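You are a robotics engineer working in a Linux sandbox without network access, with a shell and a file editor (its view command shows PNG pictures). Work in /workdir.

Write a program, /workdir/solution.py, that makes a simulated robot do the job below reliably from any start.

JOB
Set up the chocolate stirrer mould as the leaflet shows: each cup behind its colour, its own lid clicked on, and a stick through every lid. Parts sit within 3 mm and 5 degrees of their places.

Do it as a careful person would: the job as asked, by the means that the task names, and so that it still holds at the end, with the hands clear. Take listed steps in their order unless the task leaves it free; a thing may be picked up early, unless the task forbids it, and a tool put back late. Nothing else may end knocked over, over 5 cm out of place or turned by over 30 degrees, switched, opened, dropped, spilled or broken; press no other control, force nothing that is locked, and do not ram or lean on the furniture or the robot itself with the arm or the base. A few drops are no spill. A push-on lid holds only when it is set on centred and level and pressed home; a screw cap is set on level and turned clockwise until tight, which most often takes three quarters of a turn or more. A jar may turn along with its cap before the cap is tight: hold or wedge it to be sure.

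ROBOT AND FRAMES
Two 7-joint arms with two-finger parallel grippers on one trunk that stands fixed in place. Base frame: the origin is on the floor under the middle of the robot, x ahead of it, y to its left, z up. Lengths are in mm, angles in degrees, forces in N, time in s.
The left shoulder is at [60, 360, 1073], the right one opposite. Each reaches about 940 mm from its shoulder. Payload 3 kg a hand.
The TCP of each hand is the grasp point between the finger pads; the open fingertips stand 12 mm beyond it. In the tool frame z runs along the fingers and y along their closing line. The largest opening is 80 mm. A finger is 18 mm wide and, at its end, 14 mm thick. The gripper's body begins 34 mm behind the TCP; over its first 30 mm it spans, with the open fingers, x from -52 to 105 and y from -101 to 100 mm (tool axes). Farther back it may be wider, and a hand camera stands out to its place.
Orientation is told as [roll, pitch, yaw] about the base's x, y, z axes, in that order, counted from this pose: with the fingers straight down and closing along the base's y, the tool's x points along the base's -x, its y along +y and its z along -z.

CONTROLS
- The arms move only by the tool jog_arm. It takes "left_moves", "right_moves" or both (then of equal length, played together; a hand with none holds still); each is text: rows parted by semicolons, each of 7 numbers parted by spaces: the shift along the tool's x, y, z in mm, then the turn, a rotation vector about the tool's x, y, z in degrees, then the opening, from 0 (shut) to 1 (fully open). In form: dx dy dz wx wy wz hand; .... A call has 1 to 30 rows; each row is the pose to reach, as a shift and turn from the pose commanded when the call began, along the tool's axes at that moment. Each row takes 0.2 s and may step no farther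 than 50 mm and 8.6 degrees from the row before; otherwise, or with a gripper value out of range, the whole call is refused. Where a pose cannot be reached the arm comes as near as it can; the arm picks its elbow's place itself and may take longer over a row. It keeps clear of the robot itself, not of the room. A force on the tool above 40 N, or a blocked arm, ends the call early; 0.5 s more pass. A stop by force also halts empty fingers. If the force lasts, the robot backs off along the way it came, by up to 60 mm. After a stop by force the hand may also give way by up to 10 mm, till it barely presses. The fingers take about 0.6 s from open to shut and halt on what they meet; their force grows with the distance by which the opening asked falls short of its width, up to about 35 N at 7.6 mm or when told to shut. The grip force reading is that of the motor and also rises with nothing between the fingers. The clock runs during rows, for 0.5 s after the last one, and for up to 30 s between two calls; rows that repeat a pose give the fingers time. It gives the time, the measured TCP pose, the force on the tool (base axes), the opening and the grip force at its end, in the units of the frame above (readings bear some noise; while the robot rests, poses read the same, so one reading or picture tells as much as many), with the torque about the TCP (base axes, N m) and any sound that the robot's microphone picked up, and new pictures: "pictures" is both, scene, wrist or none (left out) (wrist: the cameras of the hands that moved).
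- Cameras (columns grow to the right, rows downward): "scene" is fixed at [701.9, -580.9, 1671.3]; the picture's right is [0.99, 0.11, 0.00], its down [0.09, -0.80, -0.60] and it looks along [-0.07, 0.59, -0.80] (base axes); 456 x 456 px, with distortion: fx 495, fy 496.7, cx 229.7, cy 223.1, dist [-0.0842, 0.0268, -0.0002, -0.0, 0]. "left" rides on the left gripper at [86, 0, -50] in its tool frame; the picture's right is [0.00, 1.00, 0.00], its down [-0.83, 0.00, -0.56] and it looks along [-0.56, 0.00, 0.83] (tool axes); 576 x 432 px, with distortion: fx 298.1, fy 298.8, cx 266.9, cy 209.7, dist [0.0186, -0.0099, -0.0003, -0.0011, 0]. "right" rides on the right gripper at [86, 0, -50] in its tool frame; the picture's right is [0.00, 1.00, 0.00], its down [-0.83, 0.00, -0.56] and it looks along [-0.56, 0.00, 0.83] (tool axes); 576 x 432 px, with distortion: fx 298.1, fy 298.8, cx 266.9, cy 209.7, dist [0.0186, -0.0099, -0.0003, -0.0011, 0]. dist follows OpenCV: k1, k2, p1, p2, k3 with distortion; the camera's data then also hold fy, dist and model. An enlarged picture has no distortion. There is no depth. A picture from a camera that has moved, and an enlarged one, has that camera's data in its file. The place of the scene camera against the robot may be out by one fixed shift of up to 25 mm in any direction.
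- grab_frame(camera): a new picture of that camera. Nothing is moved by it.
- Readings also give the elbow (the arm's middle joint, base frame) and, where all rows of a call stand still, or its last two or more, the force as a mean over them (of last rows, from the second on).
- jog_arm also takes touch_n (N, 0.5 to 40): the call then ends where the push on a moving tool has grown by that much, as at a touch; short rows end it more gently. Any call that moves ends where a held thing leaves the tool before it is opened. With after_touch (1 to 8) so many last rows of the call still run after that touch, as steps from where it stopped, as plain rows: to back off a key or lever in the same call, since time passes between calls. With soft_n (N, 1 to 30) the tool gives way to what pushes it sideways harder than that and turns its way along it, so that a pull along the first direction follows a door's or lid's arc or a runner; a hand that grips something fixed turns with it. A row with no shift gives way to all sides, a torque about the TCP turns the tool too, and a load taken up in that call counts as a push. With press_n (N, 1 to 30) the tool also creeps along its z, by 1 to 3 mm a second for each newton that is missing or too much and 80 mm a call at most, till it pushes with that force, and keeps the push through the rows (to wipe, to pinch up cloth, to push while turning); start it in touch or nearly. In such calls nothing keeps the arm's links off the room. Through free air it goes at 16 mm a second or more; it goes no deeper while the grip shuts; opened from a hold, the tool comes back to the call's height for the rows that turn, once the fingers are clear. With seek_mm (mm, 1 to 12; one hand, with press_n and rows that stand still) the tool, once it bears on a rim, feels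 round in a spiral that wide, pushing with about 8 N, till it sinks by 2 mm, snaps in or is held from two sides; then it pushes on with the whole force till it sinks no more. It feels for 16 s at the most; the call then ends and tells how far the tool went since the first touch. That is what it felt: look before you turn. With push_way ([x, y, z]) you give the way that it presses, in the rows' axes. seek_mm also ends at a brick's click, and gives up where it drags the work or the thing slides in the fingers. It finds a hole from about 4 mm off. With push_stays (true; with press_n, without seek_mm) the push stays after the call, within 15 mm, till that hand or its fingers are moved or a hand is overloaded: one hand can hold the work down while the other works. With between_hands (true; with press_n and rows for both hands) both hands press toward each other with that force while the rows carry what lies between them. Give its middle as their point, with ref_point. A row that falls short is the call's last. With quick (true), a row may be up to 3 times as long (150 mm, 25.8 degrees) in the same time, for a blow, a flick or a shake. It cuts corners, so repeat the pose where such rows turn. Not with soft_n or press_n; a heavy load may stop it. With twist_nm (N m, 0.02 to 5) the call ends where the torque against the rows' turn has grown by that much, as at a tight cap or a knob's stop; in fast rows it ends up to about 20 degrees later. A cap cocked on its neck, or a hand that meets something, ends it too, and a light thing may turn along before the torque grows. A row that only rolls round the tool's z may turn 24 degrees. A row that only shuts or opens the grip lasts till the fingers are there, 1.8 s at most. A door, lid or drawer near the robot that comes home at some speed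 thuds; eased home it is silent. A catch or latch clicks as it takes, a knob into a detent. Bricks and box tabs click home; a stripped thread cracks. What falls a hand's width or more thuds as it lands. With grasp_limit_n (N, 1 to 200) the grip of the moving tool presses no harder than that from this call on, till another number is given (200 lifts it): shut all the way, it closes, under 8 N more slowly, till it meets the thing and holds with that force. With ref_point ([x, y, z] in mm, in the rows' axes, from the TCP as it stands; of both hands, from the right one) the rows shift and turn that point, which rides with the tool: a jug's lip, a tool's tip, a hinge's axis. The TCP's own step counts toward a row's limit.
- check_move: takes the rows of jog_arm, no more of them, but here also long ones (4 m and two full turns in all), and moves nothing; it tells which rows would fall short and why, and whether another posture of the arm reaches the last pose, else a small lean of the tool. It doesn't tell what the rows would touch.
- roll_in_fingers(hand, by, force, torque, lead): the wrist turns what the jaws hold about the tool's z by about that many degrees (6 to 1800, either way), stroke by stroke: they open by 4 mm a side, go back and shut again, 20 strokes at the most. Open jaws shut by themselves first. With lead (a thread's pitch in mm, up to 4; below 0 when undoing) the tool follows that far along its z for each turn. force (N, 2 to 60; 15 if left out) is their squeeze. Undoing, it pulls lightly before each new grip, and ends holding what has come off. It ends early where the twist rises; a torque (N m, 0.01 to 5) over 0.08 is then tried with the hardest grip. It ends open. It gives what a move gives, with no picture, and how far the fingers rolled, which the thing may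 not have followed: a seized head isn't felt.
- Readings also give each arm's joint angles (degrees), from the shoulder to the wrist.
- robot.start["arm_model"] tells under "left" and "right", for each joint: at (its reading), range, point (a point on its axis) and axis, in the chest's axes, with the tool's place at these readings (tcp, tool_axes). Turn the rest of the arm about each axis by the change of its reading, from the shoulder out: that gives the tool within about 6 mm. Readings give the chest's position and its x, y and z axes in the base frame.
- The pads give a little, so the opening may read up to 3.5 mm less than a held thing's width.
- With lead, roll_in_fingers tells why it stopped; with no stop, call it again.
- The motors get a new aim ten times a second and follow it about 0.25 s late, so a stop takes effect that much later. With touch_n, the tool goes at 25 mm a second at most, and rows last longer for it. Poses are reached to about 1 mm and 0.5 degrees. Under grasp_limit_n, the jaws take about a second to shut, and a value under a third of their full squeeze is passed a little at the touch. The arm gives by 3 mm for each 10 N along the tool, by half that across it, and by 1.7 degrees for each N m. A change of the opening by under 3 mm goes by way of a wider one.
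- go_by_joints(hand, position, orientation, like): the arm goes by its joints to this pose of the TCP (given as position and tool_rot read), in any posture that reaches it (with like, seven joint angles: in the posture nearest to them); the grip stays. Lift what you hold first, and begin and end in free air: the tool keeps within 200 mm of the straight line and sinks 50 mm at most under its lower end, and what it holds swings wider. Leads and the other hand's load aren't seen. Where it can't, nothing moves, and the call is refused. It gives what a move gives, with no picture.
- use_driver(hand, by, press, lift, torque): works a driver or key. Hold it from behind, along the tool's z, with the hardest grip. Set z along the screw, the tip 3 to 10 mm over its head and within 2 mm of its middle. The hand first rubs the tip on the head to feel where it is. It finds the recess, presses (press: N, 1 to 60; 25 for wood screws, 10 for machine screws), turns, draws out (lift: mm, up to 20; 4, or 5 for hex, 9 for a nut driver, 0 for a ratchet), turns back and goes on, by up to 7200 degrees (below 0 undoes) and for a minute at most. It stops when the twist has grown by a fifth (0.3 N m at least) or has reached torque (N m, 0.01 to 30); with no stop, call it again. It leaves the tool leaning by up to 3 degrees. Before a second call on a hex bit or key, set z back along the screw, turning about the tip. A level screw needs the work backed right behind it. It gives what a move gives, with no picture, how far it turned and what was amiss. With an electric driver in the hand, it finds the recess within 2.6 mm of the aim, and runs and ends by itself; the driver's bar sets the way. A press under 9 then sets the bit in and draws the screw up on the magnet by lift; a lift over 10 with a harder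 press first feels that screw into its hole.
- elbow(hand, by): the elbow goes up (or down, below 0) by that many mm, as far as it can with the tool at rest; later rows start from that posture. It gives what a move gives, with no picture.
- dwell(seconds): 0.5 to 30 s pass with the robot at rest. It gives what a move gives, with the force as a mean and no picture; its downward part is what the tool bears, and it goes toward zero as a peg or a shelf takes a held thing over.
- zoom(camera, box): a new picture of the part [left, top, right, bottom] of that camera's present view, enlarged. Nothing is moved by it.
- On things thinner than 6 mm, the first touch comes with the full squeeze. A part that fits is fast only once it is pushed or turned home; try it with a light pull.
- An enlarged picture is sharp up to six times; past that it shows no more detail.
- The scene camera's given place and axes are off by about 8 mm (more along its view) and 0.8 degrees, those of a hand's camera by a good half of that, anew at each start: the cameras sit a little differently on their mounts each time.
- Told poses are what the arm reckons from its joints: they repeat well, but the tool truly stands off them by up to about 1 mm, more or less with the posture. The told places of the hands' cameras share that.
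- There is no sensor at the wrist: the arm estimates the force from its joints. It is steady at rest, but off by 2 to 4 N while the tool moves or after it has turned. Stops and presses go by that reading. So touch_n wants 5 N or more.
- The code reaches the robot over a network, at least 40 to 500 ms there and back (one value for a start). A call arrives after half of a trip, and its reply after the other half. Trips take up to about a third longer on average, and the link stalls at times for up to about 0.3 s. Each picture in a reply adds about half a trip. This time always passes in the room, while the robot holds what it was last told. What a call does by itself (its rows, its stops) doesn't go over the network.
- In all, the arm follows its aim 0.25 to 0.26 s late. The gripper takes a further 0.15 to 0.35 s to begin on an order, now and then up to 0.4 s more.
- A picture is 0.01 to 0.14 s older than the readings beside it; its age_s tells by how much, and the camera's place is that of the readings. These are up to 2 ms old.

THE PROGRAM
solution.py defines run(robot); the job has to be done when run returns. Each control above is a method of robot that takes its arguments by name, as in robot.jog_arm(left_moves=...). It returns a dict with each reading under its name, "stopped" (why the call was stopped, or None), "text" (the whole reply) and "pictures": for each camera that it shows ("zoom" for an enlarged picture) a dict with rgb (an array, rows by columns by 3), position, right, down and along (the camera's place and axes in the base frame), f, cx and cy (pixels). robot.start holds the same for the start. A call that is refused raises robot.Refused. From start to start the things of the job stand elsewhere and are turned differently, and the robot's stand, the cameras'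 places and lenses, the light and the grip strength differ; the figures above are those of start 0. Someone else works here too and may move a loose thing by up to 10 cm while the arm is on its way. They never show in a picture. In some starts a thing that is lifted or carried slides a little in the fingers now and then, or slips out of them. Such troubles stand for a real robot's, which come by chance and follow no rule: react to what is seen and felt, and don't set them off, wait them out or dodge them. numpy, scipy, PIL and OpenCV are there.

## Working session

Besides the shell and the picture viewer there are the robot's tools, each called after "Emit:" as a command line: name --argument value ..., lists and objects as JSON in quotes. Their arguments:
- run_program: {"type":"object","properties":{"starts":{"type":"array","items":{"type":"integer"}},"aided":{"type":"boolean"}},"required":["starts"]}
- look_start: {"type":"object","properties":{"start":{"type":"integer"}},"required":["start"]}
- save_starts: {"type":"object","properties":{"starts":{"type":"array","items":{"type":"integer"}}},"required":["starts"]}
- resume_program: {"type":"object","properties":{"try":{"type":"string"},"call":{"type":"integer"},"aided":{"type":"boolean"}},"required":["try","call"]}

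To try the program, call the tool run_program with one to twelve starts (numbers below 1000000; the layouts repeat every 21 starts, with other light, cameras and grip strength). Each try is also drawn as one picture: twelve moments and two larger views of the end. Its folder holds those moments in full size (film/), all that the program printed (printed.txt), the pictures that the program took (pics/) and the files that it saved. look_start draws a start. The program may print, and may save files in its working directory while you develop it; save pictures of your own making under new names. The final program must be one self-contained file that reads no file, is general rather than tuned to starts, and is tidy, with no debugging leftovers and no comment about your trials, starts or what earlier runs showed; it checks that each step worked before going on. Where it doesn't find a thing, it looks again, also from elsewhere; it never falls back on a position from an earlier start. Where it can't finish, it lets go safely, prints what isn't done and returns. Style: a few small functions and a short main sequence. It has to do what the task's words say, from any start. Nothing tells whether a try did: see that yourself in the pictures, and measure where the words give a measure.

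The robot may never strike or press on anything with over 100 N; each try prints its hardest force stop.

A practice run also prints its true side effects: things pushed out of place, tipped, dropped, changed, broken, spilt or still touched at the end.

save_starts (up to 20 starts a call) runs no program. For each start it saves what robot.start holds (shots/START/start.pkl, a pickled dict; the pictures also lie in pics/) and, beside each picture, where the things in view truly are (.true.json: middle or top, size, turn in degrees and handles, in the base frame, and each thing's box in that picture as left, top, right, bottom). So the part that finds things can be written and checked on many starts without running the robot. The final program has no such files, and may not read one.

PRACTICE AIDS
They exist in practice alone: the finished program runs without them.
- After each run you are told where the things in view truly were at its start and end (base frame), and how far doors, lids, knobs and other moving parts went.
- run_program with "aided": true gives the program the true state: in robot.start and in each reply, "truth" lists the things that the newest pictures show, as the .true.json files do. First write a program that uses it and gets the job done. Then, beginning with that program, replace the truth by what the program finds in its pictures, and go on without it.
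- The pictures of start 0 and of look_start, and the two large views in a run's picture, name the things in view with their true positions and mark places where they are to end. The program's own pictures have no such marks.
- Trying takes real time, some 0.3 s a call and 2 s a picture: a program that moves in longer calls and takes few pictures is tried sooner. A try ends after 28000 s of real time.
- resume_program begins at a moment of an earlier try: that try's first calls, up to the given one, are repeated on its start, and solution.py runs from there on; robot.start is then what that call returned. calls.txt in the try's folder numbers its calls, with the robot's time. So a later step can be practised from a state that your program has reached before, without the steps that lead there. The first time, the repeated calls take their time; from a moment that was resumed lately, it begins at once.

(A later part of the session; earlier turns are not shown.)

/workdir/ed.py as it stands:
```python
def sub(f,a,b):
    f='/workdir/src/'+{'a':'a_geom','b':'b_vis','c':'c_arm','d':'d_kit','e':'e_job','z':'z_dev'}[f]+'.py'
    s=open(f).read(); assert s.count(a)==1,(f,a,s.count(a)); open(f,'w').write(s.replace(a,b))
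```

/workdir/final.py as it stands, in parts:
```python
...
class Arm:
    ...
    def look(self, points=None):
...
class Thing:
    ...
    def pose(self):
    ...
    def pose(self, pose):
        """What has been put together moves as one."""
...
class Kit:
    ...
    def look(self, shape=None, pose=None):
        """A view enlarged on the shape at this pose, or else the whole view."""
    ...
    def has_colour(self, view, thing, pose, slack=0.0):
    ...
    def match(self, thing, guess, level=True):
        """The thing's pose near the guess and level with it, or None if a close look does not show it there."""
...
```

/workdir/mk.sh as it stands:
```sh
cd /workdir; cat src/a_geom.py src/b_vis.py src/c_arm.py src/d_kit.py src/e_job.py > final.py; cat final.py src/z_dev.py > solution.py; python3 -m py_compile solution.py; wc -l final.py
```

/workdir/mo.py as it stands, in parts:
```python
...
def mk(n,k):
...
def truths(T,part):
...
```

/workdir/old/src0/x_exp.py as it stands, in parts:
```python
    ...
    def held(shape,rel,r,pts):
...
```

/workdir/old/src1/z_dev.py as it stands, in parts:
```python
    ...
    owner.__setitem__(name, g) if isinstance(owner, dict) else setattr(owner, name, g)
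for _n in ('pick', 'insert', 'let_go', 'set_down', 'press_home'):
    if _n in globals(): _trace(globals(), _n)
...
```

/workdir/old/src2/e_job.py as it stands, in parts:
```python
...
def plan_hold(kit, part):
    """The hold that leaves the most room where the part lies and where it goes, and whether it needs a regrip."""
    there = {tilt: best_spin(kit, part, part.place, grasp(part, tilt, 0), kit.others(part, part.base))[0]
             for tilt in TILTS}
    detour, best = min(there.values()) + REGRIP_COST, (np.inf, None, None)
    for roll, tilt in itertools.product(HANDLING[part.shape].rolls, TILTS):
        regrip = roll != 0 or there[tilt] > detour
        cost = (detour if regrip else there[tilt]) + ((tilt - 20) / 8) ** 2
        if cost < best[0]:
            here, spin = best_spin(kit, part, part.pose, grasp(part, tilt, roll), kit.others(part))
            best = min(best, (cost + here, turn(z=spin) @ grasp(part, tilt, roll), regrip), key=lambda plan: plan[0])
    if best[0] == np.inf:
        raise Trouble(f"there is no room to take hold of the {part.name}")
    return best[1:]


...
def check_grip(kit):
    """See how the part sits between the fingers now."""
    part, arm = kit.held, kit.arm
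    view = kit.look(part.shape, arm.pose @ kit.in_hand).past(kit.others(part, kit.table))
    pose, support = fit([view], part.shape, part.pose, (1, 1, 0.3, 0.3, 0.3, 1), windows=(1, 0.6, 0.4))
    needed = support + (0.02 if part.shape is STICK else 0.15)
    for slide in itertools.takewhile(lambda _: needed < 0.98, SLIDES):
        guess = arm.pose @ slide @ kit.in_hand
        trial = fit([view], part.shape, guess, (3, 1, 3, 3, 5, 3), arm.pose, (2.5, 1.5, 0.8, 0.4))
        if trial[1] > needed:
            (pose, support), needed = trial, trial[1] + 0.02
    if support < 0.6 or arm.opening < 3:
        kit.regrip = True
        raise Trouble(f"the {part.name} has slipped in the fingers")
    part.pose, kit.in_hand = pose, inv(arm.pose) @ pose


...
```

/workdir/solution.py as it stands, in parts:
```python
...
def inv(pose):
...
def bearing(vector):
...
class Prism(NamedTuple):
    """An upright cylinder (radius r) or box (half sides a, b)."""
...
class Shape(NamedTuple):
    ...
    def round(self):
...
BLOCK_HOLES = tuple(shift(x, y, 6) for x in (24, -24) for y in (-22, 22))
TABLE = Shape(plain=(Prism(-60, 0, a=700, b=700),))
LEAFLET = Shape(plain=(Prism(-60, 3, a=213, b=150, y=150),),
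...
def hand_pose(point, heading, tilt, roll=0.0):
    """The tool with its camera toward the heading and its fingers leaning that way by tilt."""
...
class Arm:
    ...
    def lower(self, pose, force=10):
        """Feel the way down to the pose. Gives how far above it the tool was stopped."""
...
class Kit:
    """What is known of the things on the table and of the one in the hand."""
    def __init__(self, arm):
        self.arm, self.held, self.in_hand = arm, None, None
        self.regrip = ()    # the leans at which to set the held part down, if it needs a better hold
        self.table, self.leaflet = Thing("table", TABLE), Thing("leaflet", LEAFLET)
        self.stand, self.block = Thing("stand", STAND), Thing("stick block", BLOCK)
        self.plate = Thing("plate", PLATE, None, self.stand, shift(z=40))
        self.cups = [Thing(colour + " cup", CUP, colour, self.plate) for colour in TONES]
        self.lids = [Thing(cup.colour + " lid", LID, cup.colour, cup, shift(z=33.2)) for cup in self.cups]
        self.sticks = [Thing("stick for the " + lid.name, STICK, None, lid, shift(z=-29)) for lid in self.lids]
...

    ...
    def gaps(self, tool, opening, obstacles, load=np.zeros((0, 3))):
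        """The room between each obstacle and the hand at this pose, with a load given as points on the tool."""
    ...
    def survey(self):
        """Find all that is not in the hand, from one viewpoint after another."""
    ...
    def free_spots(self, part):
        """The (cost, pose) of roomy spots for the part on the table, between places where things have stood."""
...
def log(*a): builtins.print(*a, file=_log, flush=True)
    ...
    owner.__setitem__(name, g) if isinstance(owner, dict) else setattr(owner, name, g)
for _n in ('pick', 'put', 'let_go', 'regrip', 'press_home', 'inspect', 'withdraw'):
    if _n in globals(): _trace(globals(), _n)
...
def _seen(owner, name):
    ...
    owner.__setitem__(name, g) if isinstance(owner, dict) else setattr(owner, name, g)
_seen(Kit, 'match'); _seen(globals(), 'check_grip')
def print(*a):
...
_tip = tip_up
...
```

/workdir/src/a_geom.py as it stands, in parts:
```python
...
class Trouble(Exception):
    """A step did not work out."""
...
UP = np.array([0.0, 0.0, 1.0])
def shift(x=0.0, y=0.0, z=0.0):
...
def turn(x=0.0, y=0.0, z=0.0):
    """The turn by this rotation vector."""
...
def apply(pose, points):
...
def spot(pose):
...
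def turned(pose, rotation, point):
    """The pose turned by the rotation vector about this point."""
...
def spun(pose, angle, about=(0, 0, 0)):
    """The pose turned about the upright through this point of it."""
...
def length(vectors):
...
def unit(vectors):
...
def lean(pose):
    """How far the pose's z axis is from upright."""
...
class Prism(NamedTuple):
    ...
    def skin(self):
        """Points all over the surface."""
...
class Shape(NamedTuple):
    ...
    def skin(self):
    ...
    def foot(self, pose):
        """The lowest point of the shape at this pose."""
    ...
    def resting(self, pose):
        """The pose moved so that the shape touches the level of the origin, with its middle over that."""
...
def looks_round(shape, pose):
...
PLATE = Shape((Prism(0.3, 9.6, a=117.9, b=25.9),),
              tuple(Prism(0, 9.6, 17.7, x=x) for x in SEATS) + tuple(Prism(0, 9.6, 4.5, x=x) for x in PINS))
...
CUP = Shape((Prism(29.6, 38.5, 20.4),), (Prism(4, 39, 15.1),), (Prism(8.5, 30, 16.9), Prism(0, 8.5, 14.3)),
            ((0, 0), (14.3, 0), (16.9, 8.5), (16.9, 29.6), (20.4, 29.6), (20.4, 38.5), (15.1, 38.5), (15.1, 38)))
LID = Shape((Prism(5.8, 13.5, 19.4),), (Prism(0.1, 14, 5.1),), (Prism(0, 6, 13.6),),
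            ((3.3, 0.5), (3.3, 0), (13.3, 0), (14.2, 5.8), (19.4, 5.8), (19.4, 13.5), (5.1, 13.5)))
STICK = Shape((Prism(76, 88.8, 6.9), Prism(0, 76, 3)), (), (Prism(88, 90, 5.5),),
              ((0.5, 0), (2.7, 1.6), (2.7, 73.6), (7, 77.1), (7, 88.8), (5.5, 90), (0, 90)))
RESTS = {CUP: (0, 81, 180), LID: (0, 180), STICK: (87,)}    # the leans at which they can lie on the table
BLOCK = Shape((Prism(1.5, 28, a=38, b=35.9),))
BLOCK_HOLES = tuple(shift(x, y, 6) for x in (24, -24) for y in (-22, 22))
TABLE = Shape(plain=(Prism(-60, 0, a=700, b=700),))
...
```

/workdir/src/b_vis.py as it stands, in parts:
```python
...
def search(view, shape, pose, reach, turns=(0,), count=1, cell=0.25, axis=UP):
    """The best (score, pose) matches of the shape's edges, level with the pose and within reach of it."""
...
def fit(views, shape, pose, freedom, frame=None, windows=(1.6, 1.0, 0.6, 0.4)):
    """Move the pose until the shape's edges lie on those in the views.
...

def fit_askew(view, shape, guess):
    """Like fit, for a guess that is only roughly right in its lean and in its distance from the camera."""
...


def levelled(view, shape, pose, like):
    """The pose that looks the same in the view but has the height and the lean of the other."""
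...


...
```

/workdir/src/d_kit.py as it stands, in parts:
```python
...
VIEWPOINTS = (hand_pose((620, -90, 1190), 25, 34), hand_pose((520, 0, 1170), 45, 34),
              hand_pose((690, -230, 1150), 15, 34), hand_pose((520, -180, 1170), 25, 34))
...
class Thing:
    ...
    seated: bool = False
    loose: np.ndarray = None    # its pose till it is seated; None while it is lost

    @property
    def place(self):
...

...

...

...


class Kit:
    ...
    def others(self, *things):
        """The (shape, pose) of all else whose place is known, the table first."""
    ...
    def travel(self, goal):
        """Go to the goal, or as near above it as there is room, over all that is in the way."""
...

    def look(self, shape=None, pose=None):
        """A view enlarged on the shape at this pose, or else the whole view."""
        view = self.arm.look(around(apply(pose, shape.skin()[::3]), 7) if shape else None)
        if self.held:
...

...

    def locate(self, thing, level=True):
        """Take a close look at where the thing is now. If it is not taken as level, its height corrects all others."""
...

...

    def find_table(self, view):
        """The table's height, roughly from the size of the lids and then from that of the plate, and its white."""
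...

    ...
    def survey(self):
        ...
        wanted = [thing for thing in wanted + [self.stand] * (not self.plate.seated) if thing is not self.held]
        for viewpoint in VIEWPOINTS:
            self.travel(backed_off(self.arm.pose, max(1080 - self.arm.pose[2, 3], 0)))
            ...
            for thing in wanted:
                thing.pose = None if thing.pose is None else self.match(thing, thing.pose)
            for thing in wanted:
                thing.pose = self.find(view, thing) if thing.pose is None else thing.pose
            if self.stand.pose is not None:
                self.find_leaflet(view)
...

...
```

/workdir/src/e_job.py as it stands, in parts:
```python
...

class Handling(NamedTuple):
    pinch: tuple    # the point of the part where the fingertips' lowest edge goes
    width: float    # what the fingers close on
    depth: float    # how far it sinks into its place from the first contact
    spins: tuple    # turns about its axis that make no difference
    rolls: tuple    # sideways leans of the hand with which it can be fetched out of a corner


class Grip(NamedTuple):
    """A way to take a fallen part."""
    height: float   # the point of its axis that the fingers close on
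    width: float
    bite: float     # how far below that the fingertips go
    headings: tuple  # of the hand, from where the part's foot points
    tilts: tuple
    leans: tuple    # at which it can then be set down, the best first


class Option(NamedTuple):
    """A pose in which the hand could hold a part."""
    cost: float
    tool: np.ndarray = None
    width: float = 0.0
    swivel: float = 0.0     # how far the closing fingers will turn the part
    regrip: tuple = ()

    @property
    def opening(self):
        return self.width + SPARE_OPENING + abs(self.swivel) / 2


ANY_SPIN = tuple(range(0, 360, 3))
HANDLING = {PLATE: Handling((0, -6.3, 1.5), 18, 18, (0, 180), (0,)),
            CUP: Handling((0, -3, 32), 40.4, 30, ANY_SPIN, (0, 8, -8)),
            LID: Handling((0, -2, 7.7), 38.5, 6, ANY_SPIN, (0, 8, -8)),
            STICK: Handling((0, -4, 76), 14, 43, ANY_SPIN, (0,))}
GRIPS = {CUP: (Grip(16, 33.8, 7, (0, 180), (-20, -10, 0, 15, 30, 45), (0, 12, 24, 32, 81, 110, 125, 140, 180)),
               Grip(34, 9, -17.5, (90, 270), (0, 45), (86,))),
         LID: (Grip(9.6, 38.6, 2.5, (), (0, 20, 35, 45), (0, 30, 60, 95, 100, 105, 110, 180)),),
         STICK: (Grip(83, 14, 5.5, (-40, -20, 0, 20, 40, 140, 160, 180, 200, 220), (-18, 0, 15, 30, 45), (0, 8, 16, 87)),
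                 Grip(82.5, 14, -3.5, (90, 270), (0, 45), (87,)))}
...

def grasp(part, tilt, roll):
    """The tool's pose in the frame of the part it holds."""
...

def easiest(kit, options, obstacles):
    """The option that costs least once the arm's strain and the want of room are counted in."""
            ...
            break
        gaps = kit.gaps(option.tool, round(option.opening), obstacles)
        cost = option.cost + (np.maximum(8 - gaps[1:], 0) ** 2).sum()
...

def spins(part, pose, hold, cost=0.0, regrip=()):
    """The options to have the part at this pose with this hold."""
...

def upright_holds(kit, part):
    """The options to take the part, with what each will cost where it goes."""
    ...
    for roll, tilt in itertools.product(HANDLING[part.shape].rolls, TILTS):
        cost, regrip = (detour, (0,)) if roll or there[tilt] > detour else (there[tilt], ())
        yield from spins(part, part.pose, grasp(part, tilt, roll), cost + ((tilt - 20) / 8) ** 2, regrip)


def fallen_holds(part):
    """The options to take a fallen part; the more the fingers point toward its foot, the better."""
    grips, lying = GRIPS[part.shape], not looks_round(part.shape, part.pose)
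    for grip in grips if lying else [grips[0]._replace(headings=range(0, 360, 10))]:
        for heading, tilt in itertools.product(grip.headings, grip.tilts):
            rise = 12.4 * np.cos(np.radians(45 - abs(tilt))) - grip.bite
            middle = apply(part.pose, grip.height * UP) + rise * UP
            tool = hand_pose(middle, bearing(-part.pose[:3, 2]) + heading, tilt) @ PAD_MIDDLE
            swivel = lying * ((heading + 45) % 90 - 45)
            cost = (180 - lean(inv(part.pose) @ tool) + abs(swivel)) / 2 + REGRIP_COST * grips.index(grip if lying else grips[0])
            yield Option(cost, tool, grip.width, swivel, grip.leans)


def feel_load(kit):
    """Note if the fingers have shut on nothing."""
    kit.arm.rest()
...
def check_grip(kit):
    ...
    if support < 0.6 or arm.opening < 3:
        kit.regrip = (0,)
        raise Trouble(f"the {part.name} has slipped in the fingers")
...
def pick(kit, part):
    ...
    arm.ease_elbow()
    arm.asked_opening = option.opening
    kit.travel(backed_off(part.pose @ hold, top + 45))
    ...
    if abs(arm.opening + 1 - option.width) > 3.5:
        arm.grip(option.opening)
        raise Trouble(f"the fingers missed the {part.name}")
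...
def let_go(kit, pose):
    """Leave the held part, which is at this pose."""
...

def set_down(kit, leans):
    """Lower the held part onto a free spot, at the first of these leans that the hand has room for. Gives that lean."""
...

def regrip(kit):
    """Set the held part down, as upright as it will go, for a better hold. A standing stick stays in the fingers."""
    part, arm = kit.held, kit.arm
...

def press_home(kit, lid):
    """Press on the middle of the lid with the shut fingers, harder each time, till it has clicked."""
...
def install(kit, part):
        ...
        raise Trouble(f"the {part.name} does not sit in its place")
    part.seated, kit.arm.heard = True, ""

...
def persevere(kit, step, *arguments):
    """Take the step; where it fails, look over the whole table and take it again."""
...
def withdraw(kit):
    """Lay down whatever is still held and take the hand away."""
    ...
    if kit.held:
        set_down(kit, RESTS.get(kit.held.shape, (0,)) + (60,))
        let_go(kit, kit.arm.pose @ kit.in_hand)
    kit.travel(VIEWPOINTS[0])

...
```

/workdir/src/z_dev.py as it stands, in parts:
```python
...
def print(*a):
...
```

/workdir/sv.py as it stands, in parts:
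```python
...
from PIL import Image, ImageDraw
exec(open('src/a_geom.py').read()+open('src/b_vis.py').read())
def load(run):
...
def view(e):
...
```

```bash
cd /workdir && cat > m1.py <<'E'
exec(open('/workdir/mo.py').read())
def strays(self, view, thing):
    shape = thing.shape
    rests = [shift(*view.eye[:2], self.table.pose[2, 3] + height) @ shape.resting(turn(x=angle))
             for height in (0, 25, 50) for angle in LEANS[shape]]
    matches = [match for rest in rests for match in search(view, shape, rest, 300, (0,) if looks_round(shape, rest) else np.arange(0, 360, 2 * shape.step), 8)]
    tried = []
    for score, guess in sorted(matches, key=lambda match: -match[0]):
        middle = shape.middle(guess)
        ray = unit(view.eye - middle)
        guess = turned(guess, np.degrees(np.cross(UP, ray)) * shape.round, middle)
        if self.has_colour(view, thing, guess) and all(length(ray - other) > 0.02 for other in tried):
            tried.append(ray)
            yield score, guess
LEANS={CUP:(0,25,50,75,100,130),LID:(0,30,55,125,150,180),STICK:(25,40,60,87),PLATE:(0,25,45)}
if __name__=='__main__':
  for n in map(int,sys.argv[2:]):
    kit,lost,T=mk(n,int(sys.argv[1])); view=kit.look(); seen=set()
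    for p in lost:
        tr=[t for t in truths(T,p) if t['centre'][2]>858 and t['centre'][2] not in (868,869,901) and id(t) not in seen]
        if not tr: continue
        t=tr[0]; seen.add(id(t)); c=np.array(t['centre']); t0=time.time()
        G=list(itertools.islice(strays(kit,view,p),12)); print(n,p.name[:10],c,t['tilt'],'%.0fs'%(time.time()-t0),end=': '); t0=time.time()
        for i,(sc,g) in enumerate(G):
            near=length(unit(p.shape.middle(g)-view.eye)-unit(c-view.eye))<0.04
            if i>5 and not near: continue
            v=kit.look(p.shape,g); q,su=fit_askew(v,p.shape,g)
            room=min(kit.room(p,q),p.shape.foot(q)[2]-kit.table.pose[2,3])
            if near: print('\n    #%d sc %.2f su %.2f'%(i,sc,su),p.shape.middle(q)-c,'lean %.0f room %.0f'%(lean(q),room),end=' | ')
            else: print('(%.2f %.2f r%.0f)'%(sc,su,room),end='')
        print(' %.0fs'%(time.time()-t0),flush=True)
E
(python3 m1.py 0 1 4 6 > /tmp/a.txt 2>&1 &  python3 m1.py 0 7 8 11 12 > /tmp/b.txt 2>&1; wait); cat /tmp/a.txt /tmp/b.txt
```

```text
1 green cup [765. -66. 919.] 0 15s: 
    #0 sc 0.92 su 0.88 [-0.2 -1.1 -1.6] lean 1 room -1 | (0.72 0.43 r-19)
    #2 sc 0.69 su 0.77 [ 9.8 -0.1 -1.6] lean 29 room -2 | (0.63 0.79 r-2)
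    #4 sc 0.59 su 0.56 [ 6.3  4.3 -2.6] lean 21 room 1 | 
    #5 sc 0.58 su 0.88 [-0.6 -0.9 -0.9] lean 1 room -0 | 
    #7 sc 0.55 su 0.89 [-0.5 -1.  -1. ] lean 1 room -0 | 
    #8 sc 0.52 su 0.63 [ 12.4   2.3 -11.3] lean 29 room -4 |  9s
1 orange cup [745. -20. 911.] 45 16s: (0.73 0.36 r-2)
    #1 sc 0.69 su 0.86 [-0.9 -1.  -1.9] lean 45 room -2 | 
    #2 sc 0.53 su 0.46 [-0.3  2.   1.7] lean 36 room 0 | (0.53 0.30 r14)(0.53 0.35 r16)(0.46 0.26 r9) 7s
1 cream cup [695.  12. 919.] 0 15s: 
    #0 sc 0.86 su 0.96 [-0.6 -0.8 -2.1] lean 0 room -1 | (0.85 0.41 r-4)(0.77 0.38 r-4)
    #3 sc 0.71 su 0.95 [-0.6 -0.9 -1.9] lean 0 room -1 | 
    #4 sc 0.68 su 0.95 [-0.7 -0.9 -2. ] lean 1 room -1 | (0.63 0.43 r-2)
    #8 sc 0.52 su 0.96 [-0.5 -1.  -1.8] lean 0 room -1 | 
    #9 sc 0.52 su 0.94 [-0.6 -0.9 -1.9] lean 0 room -1 | 
    #11 sc 0.46 su 0.43 [  3.    7.2 -30.7] lean 177 room -4 |  10s
4 green cup [750. -54. 919.] 0 15s: 
    #0 sc 0.93 su 0.96 [-2.7 -2.1 -3.3] lean 1 room -3 | (0.75 0.47 r-23)
    #2 sc 0.72 su 0.95 [-2.5 -2.1 -3.5] lean 1 room -3 | 
    #3 sc 0.69 su 0.76 [  3.5   2.6 -14.1] lean 16 room -4 | 
    #4 sc 0.61 su 0.96 [-2.6 -2.1 -3.5] lean 1 room -3 | 
    #5 sc 0.59 su 0.84 [ 4.1 -1.8 -8.6] lean 16 room -5 | 
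    #8 sc 0.54 su 0.76 [  5.6  -2.6 -14.3] lean 18 room -5 |  8s
6 cream cup [647. -19. 919.] 0 15s: 
    #0 sc 0.92 su 0.89 [-2.9  2.5 -5. ] lean 12 room -5 | (0.87 0.42 r-24)(0.86 0.47 r34)(0.78 0.34 r-4)
    #4 sc 0.71 su 0.90 [-4.3 -1.9 -2.9] lean 6 room -4 | 
    #5 sc 0.69 su 0.89 [-1.8  1.1 -6.2] lean 7 room -5 | 
    #8 sc 0.66 su 0.90 [-1.8  1.9 -5.6] lean 10 room -5 |  8s
6 stick for  [681. -80. 883.] 46 22s: (0.66 0.74 r19)(0.65 0.66 r-4)(0.60 0.48 r-14)
    #3 sc 0.58 su 0.85 [-0.7  2.8 -5.6] lean 33 room -12 | (0.56 0.89 r-1)
    #5 sc 0.55 su 0.84 [-1.4  1.  -5.5] lean 37 room -10 |  12s
7 cream lid [723.   9. 916.] 0 10s: (0.94 1.00 r-6)
    #1 sc 0.91 su 0.91 [-2.4 -1.8 -3.1] lean 1 room -3 | 
    #2 sc 0.67 su 0.48 [ 12.2  -0.8 -21.4] lean 54 room -5 | 
    #3 sc 0.63 su 0.90 [-2.4 -1.8 -3. ] lean 1 room -2 | (0.61 0.33 r-31)(0.61 0.58 r-2) 5s
7 brown lid [702.  42. 914.] 24 10s: 
    #0 sc 0.72 su 0.83 [-1.4 -1.4 -6.2] lean 24 room -3 | (0.70 0.51 r14)(0.69 0.36 r-22)(0.68 0.31 r-31)(0.65 0.40 r-16)(0.60 0.38 r-31) 6s
8 cream lid [747.  23. 916.] 0 10s: (0.88 0.60 r16)
    #1 sc 0.85 su 0.78 [-4.  -2.3 10.3] lean 27 room 6 | (0.79 0.69 r20)(0.69 0.51 r1)
    #4 sc 0.61 su 0.51 [-8.8  3.7 15.8] lean 23 room 12 | (0.53 0.60 r-6) 5s
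11 plate [ 693. -148.  863.] 176 41s: 
    #0 sc 0.71 su 0.76 [-2.3 -1.7 -2.8] lean 4 room -2 | (0.48 0.44 r-1)(0.48 0.51 r-1)(0.34 0.39 r-2)(0.32 0.24 r-4)(0.32 0.34 r-6)
    #7 sc 0.30 su 0.32 [-4.1 -2.1  2.2] lean 3 room 1 | 
    #8 sc 0.29 su 0.60 [-2.7 -1.6  1. ] lean 9 room -6 |  61s
11 stick for  [717. -90. 875.] 104 19s: 
    #0 sc 0.71 su 0.86 [-9.1 -3.7 27.6] lean 55 room 25 | 
    #1 sc 0.60 su 0.74 [-2.7  1.9 26. ] lean 34 room 12 | (0.59 0.66 r18)(0.56 0.73 r-26)(0.54 0.54 r7)(0.54 0.47 r20) 10s
12 plate [701. -63. 866.] 25 38s: 
    #0 sc 0.62 su 0.91 [-3.  -1.9 -5. ] lean 25 room -4 | (0.43 0.61 r-5)(0.40 0.57 r-13)
    #3 sc 0.35 su 0.43 [-4.5 -3.5 12. ] lean 11 room 4 | (0.33 0.20 r-2)(0.31 0.23 r32)
    #6 sc 0.31 su 0.91 [-3.  -1.9 -5. ] lean 25 room -4 |  48s
12 stick for  [667.   0. 883.] 117 19s: 
    #0 sc 0.74 su 0.61 [-7.4 -4.3  1.3] lean 54 room 7 | (0.61 0.67 r14)(0.60 0.62 r-22)
    #3 sc 0.58 su 0.61 [ 2.5 -2.2 15.4] lean 26 room 6 | (0.54 0.57 r-11)(0.54 0.47 r-12) 11s
```

```bash
cd /workdir && python3 - <<'E'
from ed import sub
s=open('src/b_vis.py').read()
a=s.index('def fit_askew'); b=s.index('def levelled')
s=s[:a]+'''def fit_askew(views, shape, guess):
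    """Like fit, in two views, for a guess whose lean and whose distance from the first camera are uncertain."""
    ray = unit(views[0].eye - shape.middle(guess))
    across, most = (unit(np.cross(ray, guess[:3, 2])), 80) if shape.round else (guess[:3, 0], 20)
    starts = []
    for angle, nearer in itertools.product(range(-most, most + 1, 10), (-15, 0, 15)):
        start = shift(*nearer * ray) @ turned(guess, angle * across, shape.middle(guess))
        score, start = search(views[0], shape, start, 8, (-shape.step, 0, shape.step), cell=0.5, axis=ray)[0]
        starts.append((score + search(views[1], shape, start, 1.5, cell=0.5)[0][0], start))
    fits = [fit(views, shape, start, (5, 5, 5, 8, 8, 8), windows=(2.5, 1.5, 1, 0.6, 0.4))
            for _, start in sorted(starts, key=lambda match: -match[0])[:6]]
    return max(fits, key=lambda result: result[1])


'''+s[b:]
open('src/b_vis.py','w').write(s)

sub('d','''    loose: np.ndarray = None    # its pose till it is seated; None while it is lost
''','''    loose: np.ndarray = None    # its pose till it is seated; None while it is lost
    askew: bool = False         # whether it has fallen onto or against something
''')
s=open('src/d_kit.py').read()
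a=s.index('    def locate(self'); b=s.index('    def find_table')
s=s[:a]+'''    def match_askew(self, thing, guess):
        """The (support, pose) of the thing near the guess, whichever way it leans, from two looks side by side."""
        here, aside = self.arm.pose, unit(np.cross(UP, guess[:3, 2 if thing.shape is STICK else 0]))
        self.travel(shift(*45 * aside * np.sign(aside @ (self.arm.shoulder - spot(here)))) @ here)
        second = self.look(thing.shape, guess, 12)
        self.travel(here)
        first = self.look(thing.shape, guess, 12)
        pose, support = fit_askew([first, second], thing.shape, guess)
        return support, pose if support > 0.66 and self.may_be(first, thing, pose, 7) else None

    def locate(self, thing, level=True):
        """Take a close look at where the thing is now. If it is not taken as level, its height corrects all others."""
        pose = self.match_askew(thing, thing.pose)[1] if thing.askew else self.match(thing, thing.pose, level)
        if pose is None:
            raise Trouble(f"the {thing.name} is not where it was expected")
        rise = shift(z=0 if thing.askew else pose[2, 3] - thing.pose[2, 3])
        for other in self.known:
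            other.loose = None if other.seated else rise @ other.loose
        thing.pose = pose

    def may_be(self, view, thing, pose, overlap=2.5):
        """Whether the colour there is the thing's, and the space not taken by another one."""
        top = apply(pose, thing.shape.top)
        twins = [apply(other, shape.top) for shape, other in self.others(thing, self.held) if shape is thing.shape]
        return (self.has_colour(view, thing, pose) and all(length(twin - top) > 12 for twin in twins)
                and self.room(thing, pose) > -overlap)

    def scan(self, view, shape, height, angle):
        """The best (score, pose) matches of the shape at this lean, anywhere at this height over the table."""
        rest = shift(*view.eye[:2], self.table.pose[2, 3] + height) @ (shape.resting(turn(x=angle)) if angle else shift())
        turns = np.arange(0, 360 if angle else 180, max(shape.step, 2))
        return search(view, shape, rest, 380, (0,) if looks_round(shape, rest) else turns, 8)

    def guesses(self, view, thing):
        """Where the thing may be: in its place, in the stick block or anywhere on the table, upright or fallen."""
        if thing.place is not None and thing.base.seated | (thing is self.plate):
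            yield thing.place
        if thing.shape is STICK and self.block.pose is not None:
            yield from (hole for hole in self.block.pose @ BLOCK_HOLES if self.may_be(view, thing, hole, np.inf))
        for angle in RESTS.get(thing.shape, (0,)):
            for _, guess in self.scan(view, thing.shape, thing.seat[2, 3] if thing.seated else 0, angle):
                if self.may_be(view, thing, guess):
                    yield guess if thing.shape.round or guess[:2, 1] @ guess[:2, 3] > 0 else spun(guess, 180)

    def find(self, view, thing):
        poses = (self.match(thing, guess) for guess in self.guesses(view, thing))
        return next((pose for pose in poses if pose is not None), None)

    def find_askew(self, view, thing):
        """Look for a part that lies on top of something or leans against it."""
        matches = [match for height, angle in itertools.product((0, 25, 50), ODD_LEANS.get(thing.shape, ()))
                   for match in self.scan(view, thing.shape, height, angle)]
        rays, results = [], [(0, None)]
        for _, guess in sorted(matches, key=lambda match: -match[0]):
            middle = thing.shape.middle(guess)
            ray = unit(view.eye - middle)
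            guess = turned(guess, np.degrees(np.cross(UP, ray)) * thing.shape.round, middle)
            if len(rays) < 6 and all(length(ray - other) > 0.02 for other in rays) and self.may_be(view, thing, guess, 20):
                rays.append(ray)
                results.append(self.match_askew(thing, guess))
        return max(results, key=lambda result: result[0] * (result[1] is not None))[1]

'''+s[b:]
open('src/d_kit.py','w').write(s)
sub('d','def look(self, shape=None, pose=None):','def look(self, shape=None, pose=None, margin=7):')
sub('d','shape.skin()[::3]), 7)','shape.skin()[::3]), margin)')
sub('d','for viewpoint in VIEWPOINTS:','for askew, viewpoint in itertools.product((False, True), VIEWPOINTS):')
sub('d','''                thing.pose = None if thing.pose is None else self.match(thing, thing.pose)
            for thing in wanted:
                thing.pose = self.find(view, thing) if thing.pose is None else thing.pose
''','''                thing.pose = None if thing.pose is None or thing.askew else self.match(thing, thing.pose)
            for thing in wanted:
                if thing.pose is None:
                    thing.askew = askew and not thing.seated
                    thing.pose = self.find_askew(view, thing) if thing.askew else self.find(view, thing)
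''')
sub('a','''BLOCK = Shape(''','''ODD_LEANS = {PLATE: (0, 25, 45), CUP: (0, 25, 50, 75, 100, 130), LID: (0, 30, 55, 125, 150, 180), STICK: (25, 40, 60, 87)}
BLOCK = Shape(''')
sub('a','BLOCK_HOLES = tuple(shift(x, y, 6) for x in (24, -24) for y in (-22, 22))','BLOCK_HOLES = np.array([shift(x, y, 6) for x in (24, -24) for y in (-22, 22)])')
E
sed -n 1,30p src/d_kit.py >/dev/null; grep -n "swivel\|tip_up" src/*.py
```

```text
src/e_job.py:28:    swivel: float = 0.0     # how far the closing fingers will turn the part
src/e_job.py:33:        return self.width + SPARE_OPENING + abs(self.swivel) / 2
src/e_job.py:97:            swivel = lying * ((heading + 45) % 90 - 45)
src/e_job.py:98:            cost = (180 - lean(inv(part.pose) @ tool) + abs(swivel)) / 2 + REGRIP_COST * grips.index(grip if lying else grips[0])
src/e_job.py:99:            yield Option(cost, tool, grip.width, swivel, grip.leans)
src/e_job.py:146:    kit.held, kit.in_hand, kit.regrip = part, inv(spun(arm.pose, -option.swivel)) @ part.pose, option.regrip
src/e_job.py:207:def tip_up(kit, swing, tilt_change):
src/e_job.py:227:        tip_up(kit, angle, 15 - np.degrees(np.arcsin(arm.pose[2, 0])))
src/e_job.py:233:        tip_up(kit, min(angle - rest, 50), 0)
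src/z_dev.py:80:        log('PLAN', who, *(['none'] if t is None else ['cost %.0f heading %.0f tilt %.0f roll %.0f' % (o.cost, heading_of(t), np.degrees(np.arcsin(t[2, 0])), np.degrees(np.arcsin(t[2, 1]))), 'w', o.width, 'sw', o.swivel, 'regrip', len(o.regrip), 'gaps', np.sort(kit.gaps(t, round(o.opening), obstacles))[:3]]))
src/z_dev.py:82:_tip = tip_up
src/z_dev.py:83:def tip_up(kit, *a): log('> tip_up', *np.round(a)); return _tip(kit, *a)
```

```bash
cd /workdir && python3 - <<'E'
from ed import sub
s=open('src/e_job.py').read()
def rep(s,start,end,new):
    a=s.index(start); b=s.index(end,a); return s[:a]+new+s[b:]
s=rep(s,'class Handling','def grasp(','''class Handling(NamedTuple):
    pinch: tuple    # the point of the part where the fingertips' lowest edge goes
    width: float    # what the fingers close on
    depth: float    # how far it sinks into its place from the first contact
    spins: tuple    # turns about its axis that make no difference
    rolls: tuple    # sideways leans of the hand with which it can be fetched out of a corner
    leans: tuple    # at which it may be set down on the table, the best first
    drop: float     # how far over the table it may be let go


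class Grip(NamedTuple):
    """A way to take a fallen part."""
    height: float       # the point of its axis that the fingers close on
    width: float
    bite: float         # how far below that the fingertips go
    headings: tuple     # of the hand, from where the part's foot points
    tilts: tuple


class Option(NamedTuple):
    """A pose in which the hand could hold a part."""
    cost: float
    tool: np.ndarray = None
    width: float = 0.0
    regrip: bool = False


ANY_SPIN = tuple(range(0, 360, 3))
HANDLING = {PLATE: Handling((0, -6.3, 1.5), 18, 18, (0, 180), (0,), (0,), 8),
            CUP: Handling((0, -3, 32), 40.4, 30, ANY_SPIN, (0, 8, -8), (0, 12, 24, 81, 100, 115, 180), 1),
            LID: Handling((0, -2, 7.7), 38.5, 6, ANY_SPIN, (0, 8, -8), (0, 35, 70, 180), 35),
            STICK: Handling((0, -4, 76), 14, 43, ANY_SPIN, (0,), (87, 70, 55), 20)}
GRIPS = {CUP: (Grip(16, 33.8, 7, (0, 180), (-20, -10, 0, 15, 30, 45)), Grip(34, 9, -17.5, (90, 270), (0, 45))),
         LID: (Grip(9.6, 38.6, 2.5, (0, 180), (-25,)), Grip(9.6, 38.6, 2.5, (0, 180), (0, 20, 40))),
         STICK: (Grip(83, 14, 5.5, (0, 180), (-24, -18, 0, 15, 30, 45)), Grip(82.5, 14, -3.5, (90, 270), (0, 45)))}
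TILTS = sorted(range(8, 45, 3), key=lambda tilt: abs(tilt - 20))
FINGERTIP, PAD_MIDDLE = shift(8.5, 0, -12), shift(z=-3.2)
SPARE_OPENING = 10
GRIP_FORCE = 12
REGRIP_COST = 20
SLIDES = [shift(z=z) @ turn(y=angle) for z in (0, 4) for angle in (0, 3, -3, 7, -7, 12, -12)]


''')
s=s.replace('round(option.opening), obstacles)','round(option.width + SPARE_OPENING), obstacles)')
s=rep(s,'def spins(','def upright_holds','''def spins(part, pose, hold, cost=0.0, regrip=False):
    """The options to have the part at this pose with this hold."""
    handling = HANDLING[part.shape]
    return [Option(cost, pose @ turn(z=spin) @ hold, handling.width, regrip) for spin in handling.spins]


''')
s=s.replace('''        cost, regrip = (detour, (0,)) if roll or there[tilt] > detour else (there[tilt], ())
        yield from spins(part, part.pose, grasp(part, tilt, roll), cost + ((tilt - 20) / 8) ** 2, regrip)
''','''        regrip = roll != 0 or there[tilt] > detour
        cost = (detour if regrip else there[tilt]) + ((tilt - 20) / 8) ** 2
        yield from spins(part, part.pose, grasp(part, tilt, roll), cost, regrip)
''')
s=rep(s,'def fallen_holds','def feel_load','''def fallen_holds(part):
    """The options to take a fallen part; the more the fingers point toward its foot, the better."""
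    for rank, grip in enumerate(GRIPS.get(part.shape, ())):
        headings = range(0, 360, 10) if lean(part.pose) > 170 else grip.headings
        for heading, tilt in itertools.product(headings, grip.tilts):
            rise = 12.4 * np.cos(np.radians(45 - abs(tilt))) - grip.bite
            middle = apply(part.pose, grip.height * UP) + rise * UP
            tool = hand_pose(middle, bearing(-part.pose[:3, 2]) + heading, tilt) @ PAD_MIDDLE
            hold = inv(part.pose) @ tool
            usable = part.shape is STICK and lean(hold) > 108 and hold[2, 0] > 0.15
            if 0 in grip.headings or abs(lean(part.pose) - 85) < 10:
                yield Option(5 * REGRIP_COST * (rank - usable) - lean(hold) / 2, tool, grip.width, not usable)


''')
s=s.replace('kit.regrip = (0,)','kit.regrip = True')
s=s.replace('arm.asked_opening = option.opening','arm.asked_opening = option.width + SPARE_OPENING').replace('arm.grip(option.opening)','arm.grip(option.width + SPARE_OPENING)')
s=s.replace('''kit.held, kit.in_hand, kit.regrip = part, inv(spun(arm.pose, -option.swivel)) @ part.pose, option.regrip''','''kit.held, kit.in_hand, kit.regrip, part.askew = part, inv(arm.pose) @ part.pose, option.regrip, False''')
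s=rep(s,'def set_down','def press_home','''def set_down(kit):
    """Leave the held part on a free spot, at the best lean that the hand has room for."""
    part, arm, hold = kit.held, kit.arm, inv(kit.in_hand)
    spots, handling = kit.free_spots(part), HANDLING[part.shape]
    for angle in handling.leans:
        rest = part.shape.resting(turn(*angle * unit(np.cross(UP, hold[:3, 2]))))
        drop = max(1 - kit.gaps(rest @ hold, handling.width, [(TABLE, np.eye(4))])[0], 0)
        poses = [(cost, place @ turn(z=spin) @ shift(z=drop) @ rest)
                 for cost, place in spots for spin in handling.spins[::3] if drop < handling.drop]
        options = [Option(cost + 40 * pose[:3, 2] @ unit(spot(pose) - arm.shoulder), pose @ hold, handling.width)
                   for cost, pose in poses]
        tool = easiest(kit, options, kit.others(part)).tool
        if tool is not None:
            kit.travel(shift(z=12) @ tool)
            arm.lower(shift(z=1) @ tool)
            let_go(kit, arm.pose @ kit.in_hand)
            part.pose = None
            return
    raise Trouble(f"there is no room to set the {part.name} down")


''')
s=s.replace('''            regrip(kit)
''','''            set_down(kit)
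            kit.survey()
''')
s=s.replace('''        set_down(kit, RESTS.get(kit.held.shape, (0,)) + (60,))
        let_go(kit, kit.arm.pose @ kit.in_hand)
''','''        set_down(kit)
''')
s=s.replace('part.seated, kit.arm.heard = True, ""','part.seated, part.askew, kit.arm.heard = True, False, ""')
open('src/e_job.py','w').write(s)
sub('d','self.regrip = ()    # the leans at which to set the held part down, if it needs a better hold','self.regrip = False     # whether the held part has to be set down for a better hold')
sub('a','Prism(-60, 0, a=700, b=700)','Prism(-300, 0, a=700, b=700)')
sub('z',''''w', o.width, 'sw', o.swivel, 'regrip', len(o.regrip), 'gaps', np.sort(kit.gaps(t, round(o.opening), obstacles))''',''''w', o.width, 'regrip', int(o.regrip), 'gaps', np.sort(kit.gaps(t, round(o.width + 10), obstacles))''')
sub('z','''_tip = tip_up
def tip_up(kit, *a): log('> tip_up', *np.round(a)); return _tip(kit, *a)
''','')
sub('z',"'let_go', 'regrip',","'let_go', 'set_down',")
sub('z',"_seen(Kit, 'match');","_seen(Kit, 'match'); _seen(Kit, 'match_askew');")
E
cat > src/x_res.py <<'E'

# ---- resume from a data-gathering run (development only)
import base64
def _run(robot):
    D = pickle.loads(base64.b64decode(STATE))
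    robot.start = {**robot.start, 'arm_model': D['arm_model'], 'pictures': {'right': robot.grab_frame(camera='right')['pictures']['right']}, **{k: v for k, v in robot.dwell(seconds=0.5).items() if k != 'pictures'}}
    kit = Kit(Arm(robot, "right")); arm = kit.arm
    arm.correction, arm.calibrated, kit.whites = D['correction'], True, D['whites']
    N = {t.name: t for t in [kit.table, kit.leaflet, kit.stand, kit.block] + kit.parts}
    for name, seated, loose, seat in D['state']: t = N[name]; t.seated, t.loose, t.seat = seated, loose, seat
    P = [N[s[0]] for s in D['state'][4:]]; kit.cups, kit.lids, kit.sticks = P[1:5], P[5:9], P[9:]
    kit.footholds = D['footholds']
    for group in (kit.lids, kit.sticks): group[:] = [p for p in group if p.name not in D['skip']]
    try: kit.survey()
    except Trouble as t:
        log('TROUBLE', t)
        for group in (kit.cups, kit.lids, kit.sticks): group[:] = [p for p in group if p.pose is not None]
    for part in kit.parts:
        if part.seated or (part is not kit.plate and not part.base.seated): continue
        try: persevere(kit, install, part)
        except Trouble as t:
            log('TROUBLE', 'GAVE UP', part.name); withdraw(kit)
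            for group in (kit.cups, kit.lids, kit.sticks): group[:] = [p for p in group if p.pose is not None]
    withdraw(kit)
ATTEMPTS = 3
E
cat > res.py <<'E'
import sys,pickle,base64,os,json,glob,numpy as np
n=int(sys.argv[1]); d=f'runs/026_start{n}'; D=pickle.load(open(d+'/mos.pkl','rb'))
T={t['name']:t for f in glob.glob(f'shots/{n}/pics/*.true.json') for t in json.load(open(f))['things']}
F=[np.array(T[k]['centre'][:2]) for k in sorted(T,key=lambda k:'plate' not in k) if 'plate' in k or k.endswith(('cup','lid'))]
S=dict(state=D['state'],whites=D['whites'],correction=D['correction'],arm_model=D['start']['arm_model'],footholds=F,skip=sys.argv[2:])
os.system('sh mk.sh; cat src/x_res.py >> solution.py'); open('solution.py','a').write('STATE = %r\n'%base64.b64encode(pickle.dumps(S)))
print([l for l in open(d+'/calls.txt') if 'dwell' in l][-1])
E
python3 res.py 10
```

```text
1220 final.py
336 509.4 s dwell
```

Emit:
resume_program --try "026_start10" --call 336 --aided true

```text
start 10: the program ran to its end; ended at 1203 s after 452 calls; force stops 0; side effects: none; picture: runs/027_start10/film.png
truly, at the start (base frame, mm): mould stand middle [724.0, 11.0, 878.0], turned -53.0 degrees; four-hole plate middle [641.0, -58.0, 855.0], turned -44.0 degrees; brown mould cup middle [566.0, -95.0, 869.0], turned -38.0 degrees; wooden stirrer stick middle [514.0, 114.0, 901.0], turned -43.0 degrees; cream mould cup middle [436.0, 26.0, 869.0], turned -36.0 degrees; wooden stirrer stick middle [549.0, 82.0, 901.0], turned -43.0 degrees; orange mould cup middle [622.0, -143.0, 869.0], turned 10.0 degrees; wooden stirrer stick middle [484.0, 82.0, 901.0], turned -43.0 degrees; green mould cup middle [491.0, -17.0, 869.0], turned -51.0 degrees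; wooden stirrer stick middle [519.0, 49.0, 901.0], turned -43.0 degrees; brown mould lid middle [797.0, -170.0, 857.0], turned -153.0 degrees; cream mould lid middle [859.0, -133.0, 857.0], turned -66.0 degrees; orange mould lid middle [670.0, -199.0, 857.0], turned -158.0 degrees; green mould lid middle [750.0, -252.0, 857.0], turned -61.0 degrees; stick block middle [517.0, 82.0, 864.0], turned -43.0 degrees; leaflet middle [836.0, 128.0, 983.0], turned -45.0 degrees
truly, at the end (base frame, mm): mould stand middle [724.0, 11.0, 878.0], turned -53.0 degrees; four-hole plate middle [723.0, 11.0, 895.0], turned -53.0 degrees; brown mould cup middle [680.0, 69.0, 889.0], turned -88.0 degrees; wooden stirrer stick middle [680.0, 70.0, 919.0], turned -32.0 degrees; cream mould cup middle [709.0, 31.0, 889.0], turned -104.0 degrees; wooden stirrer stick middle [587.0, 121.0, 901.0], turned -30.0 degrees; orange mould cup middle [737.0, -8.0, 889.0], turned -39.0 degrees; wooden stirrer stick middle [526.0, 99.0, 901.0], turned -23.0 degrees; green mould cup middle [766.0, -46.0, 889.0], turned -98.0 degrees; wooden stirrer stick middle [737.0, -8.0, 919.0], turned -25.0 degrees; brown mould lid middle [680.0, 69.0, 910.0], turned 57.0 degrees; cream mould lid middle [542.0, -86.0, 857.0], turned 70.0 degrees; orange mould lid middle [737.0, -8.0, 910.0], turned -87.0 degrees; green mould lid middle [639.0, -159.0, 857.0], turned 134.0 degrees; stick block middle [557.0, 107.0, 864.0], turned -22.0 degrees; leaflet middle [836.0, 128.0, 983.0], turned -45.0 degrees
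Setback: stopped in row 27 (right hand): the arm was blocked (hand on something outside); 
Setback: stopped in row 20 (right hand): the arm was blocked (hand on something outside); 
Setback: stopped in row 1 (right hand): the held thing left the tool; the commanded pose i
Setback: the cream lid is not where it was expected
Setback: the cream lid is not where it was expected
Setback: the cream lid is not where it was expected
Setback: the brown lid is not where it was expected
```

```bash
cd /workdir && ls runs | tail -2; python3 rs.py '027*'
```

```text
026_start8
027_start10

== runs/027_start10
green lid: 93:!stopped in row 27 (right hand): the arm was bloc @650 -169 933 0 76; 127:!stopped in row 20 (right hand): the arm was bloc @647 -165 935 0 75; @638 -154 857 0 0 pick c1 h21 t20 w38.5; 223:!stopped in row 1 (right hand): the held thing le @640 -157 857 0 0; 224:!GAVE UP green lid @640 -157 857 0 0; 
orange lid: @642 -99 857 0 0 pick c1 h24 t23 w38.5; 
cream lid: 354:!the cream lid is not where it was expected @; @ @ 411:!GAVE UP cream lid @; 
brown lid: 420:!the brown lid is not where it was expected @603 -49 857 0 180; @603 -49 857 0 180 pick c-1 h-70 t-25 w38.6; SD none; SD none; SD c20 h-37 t85 w38.5; @623 -70 857 0 0 pick c2 h27 t23 w38.5; 
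stick orange: 
stick brown : 
```

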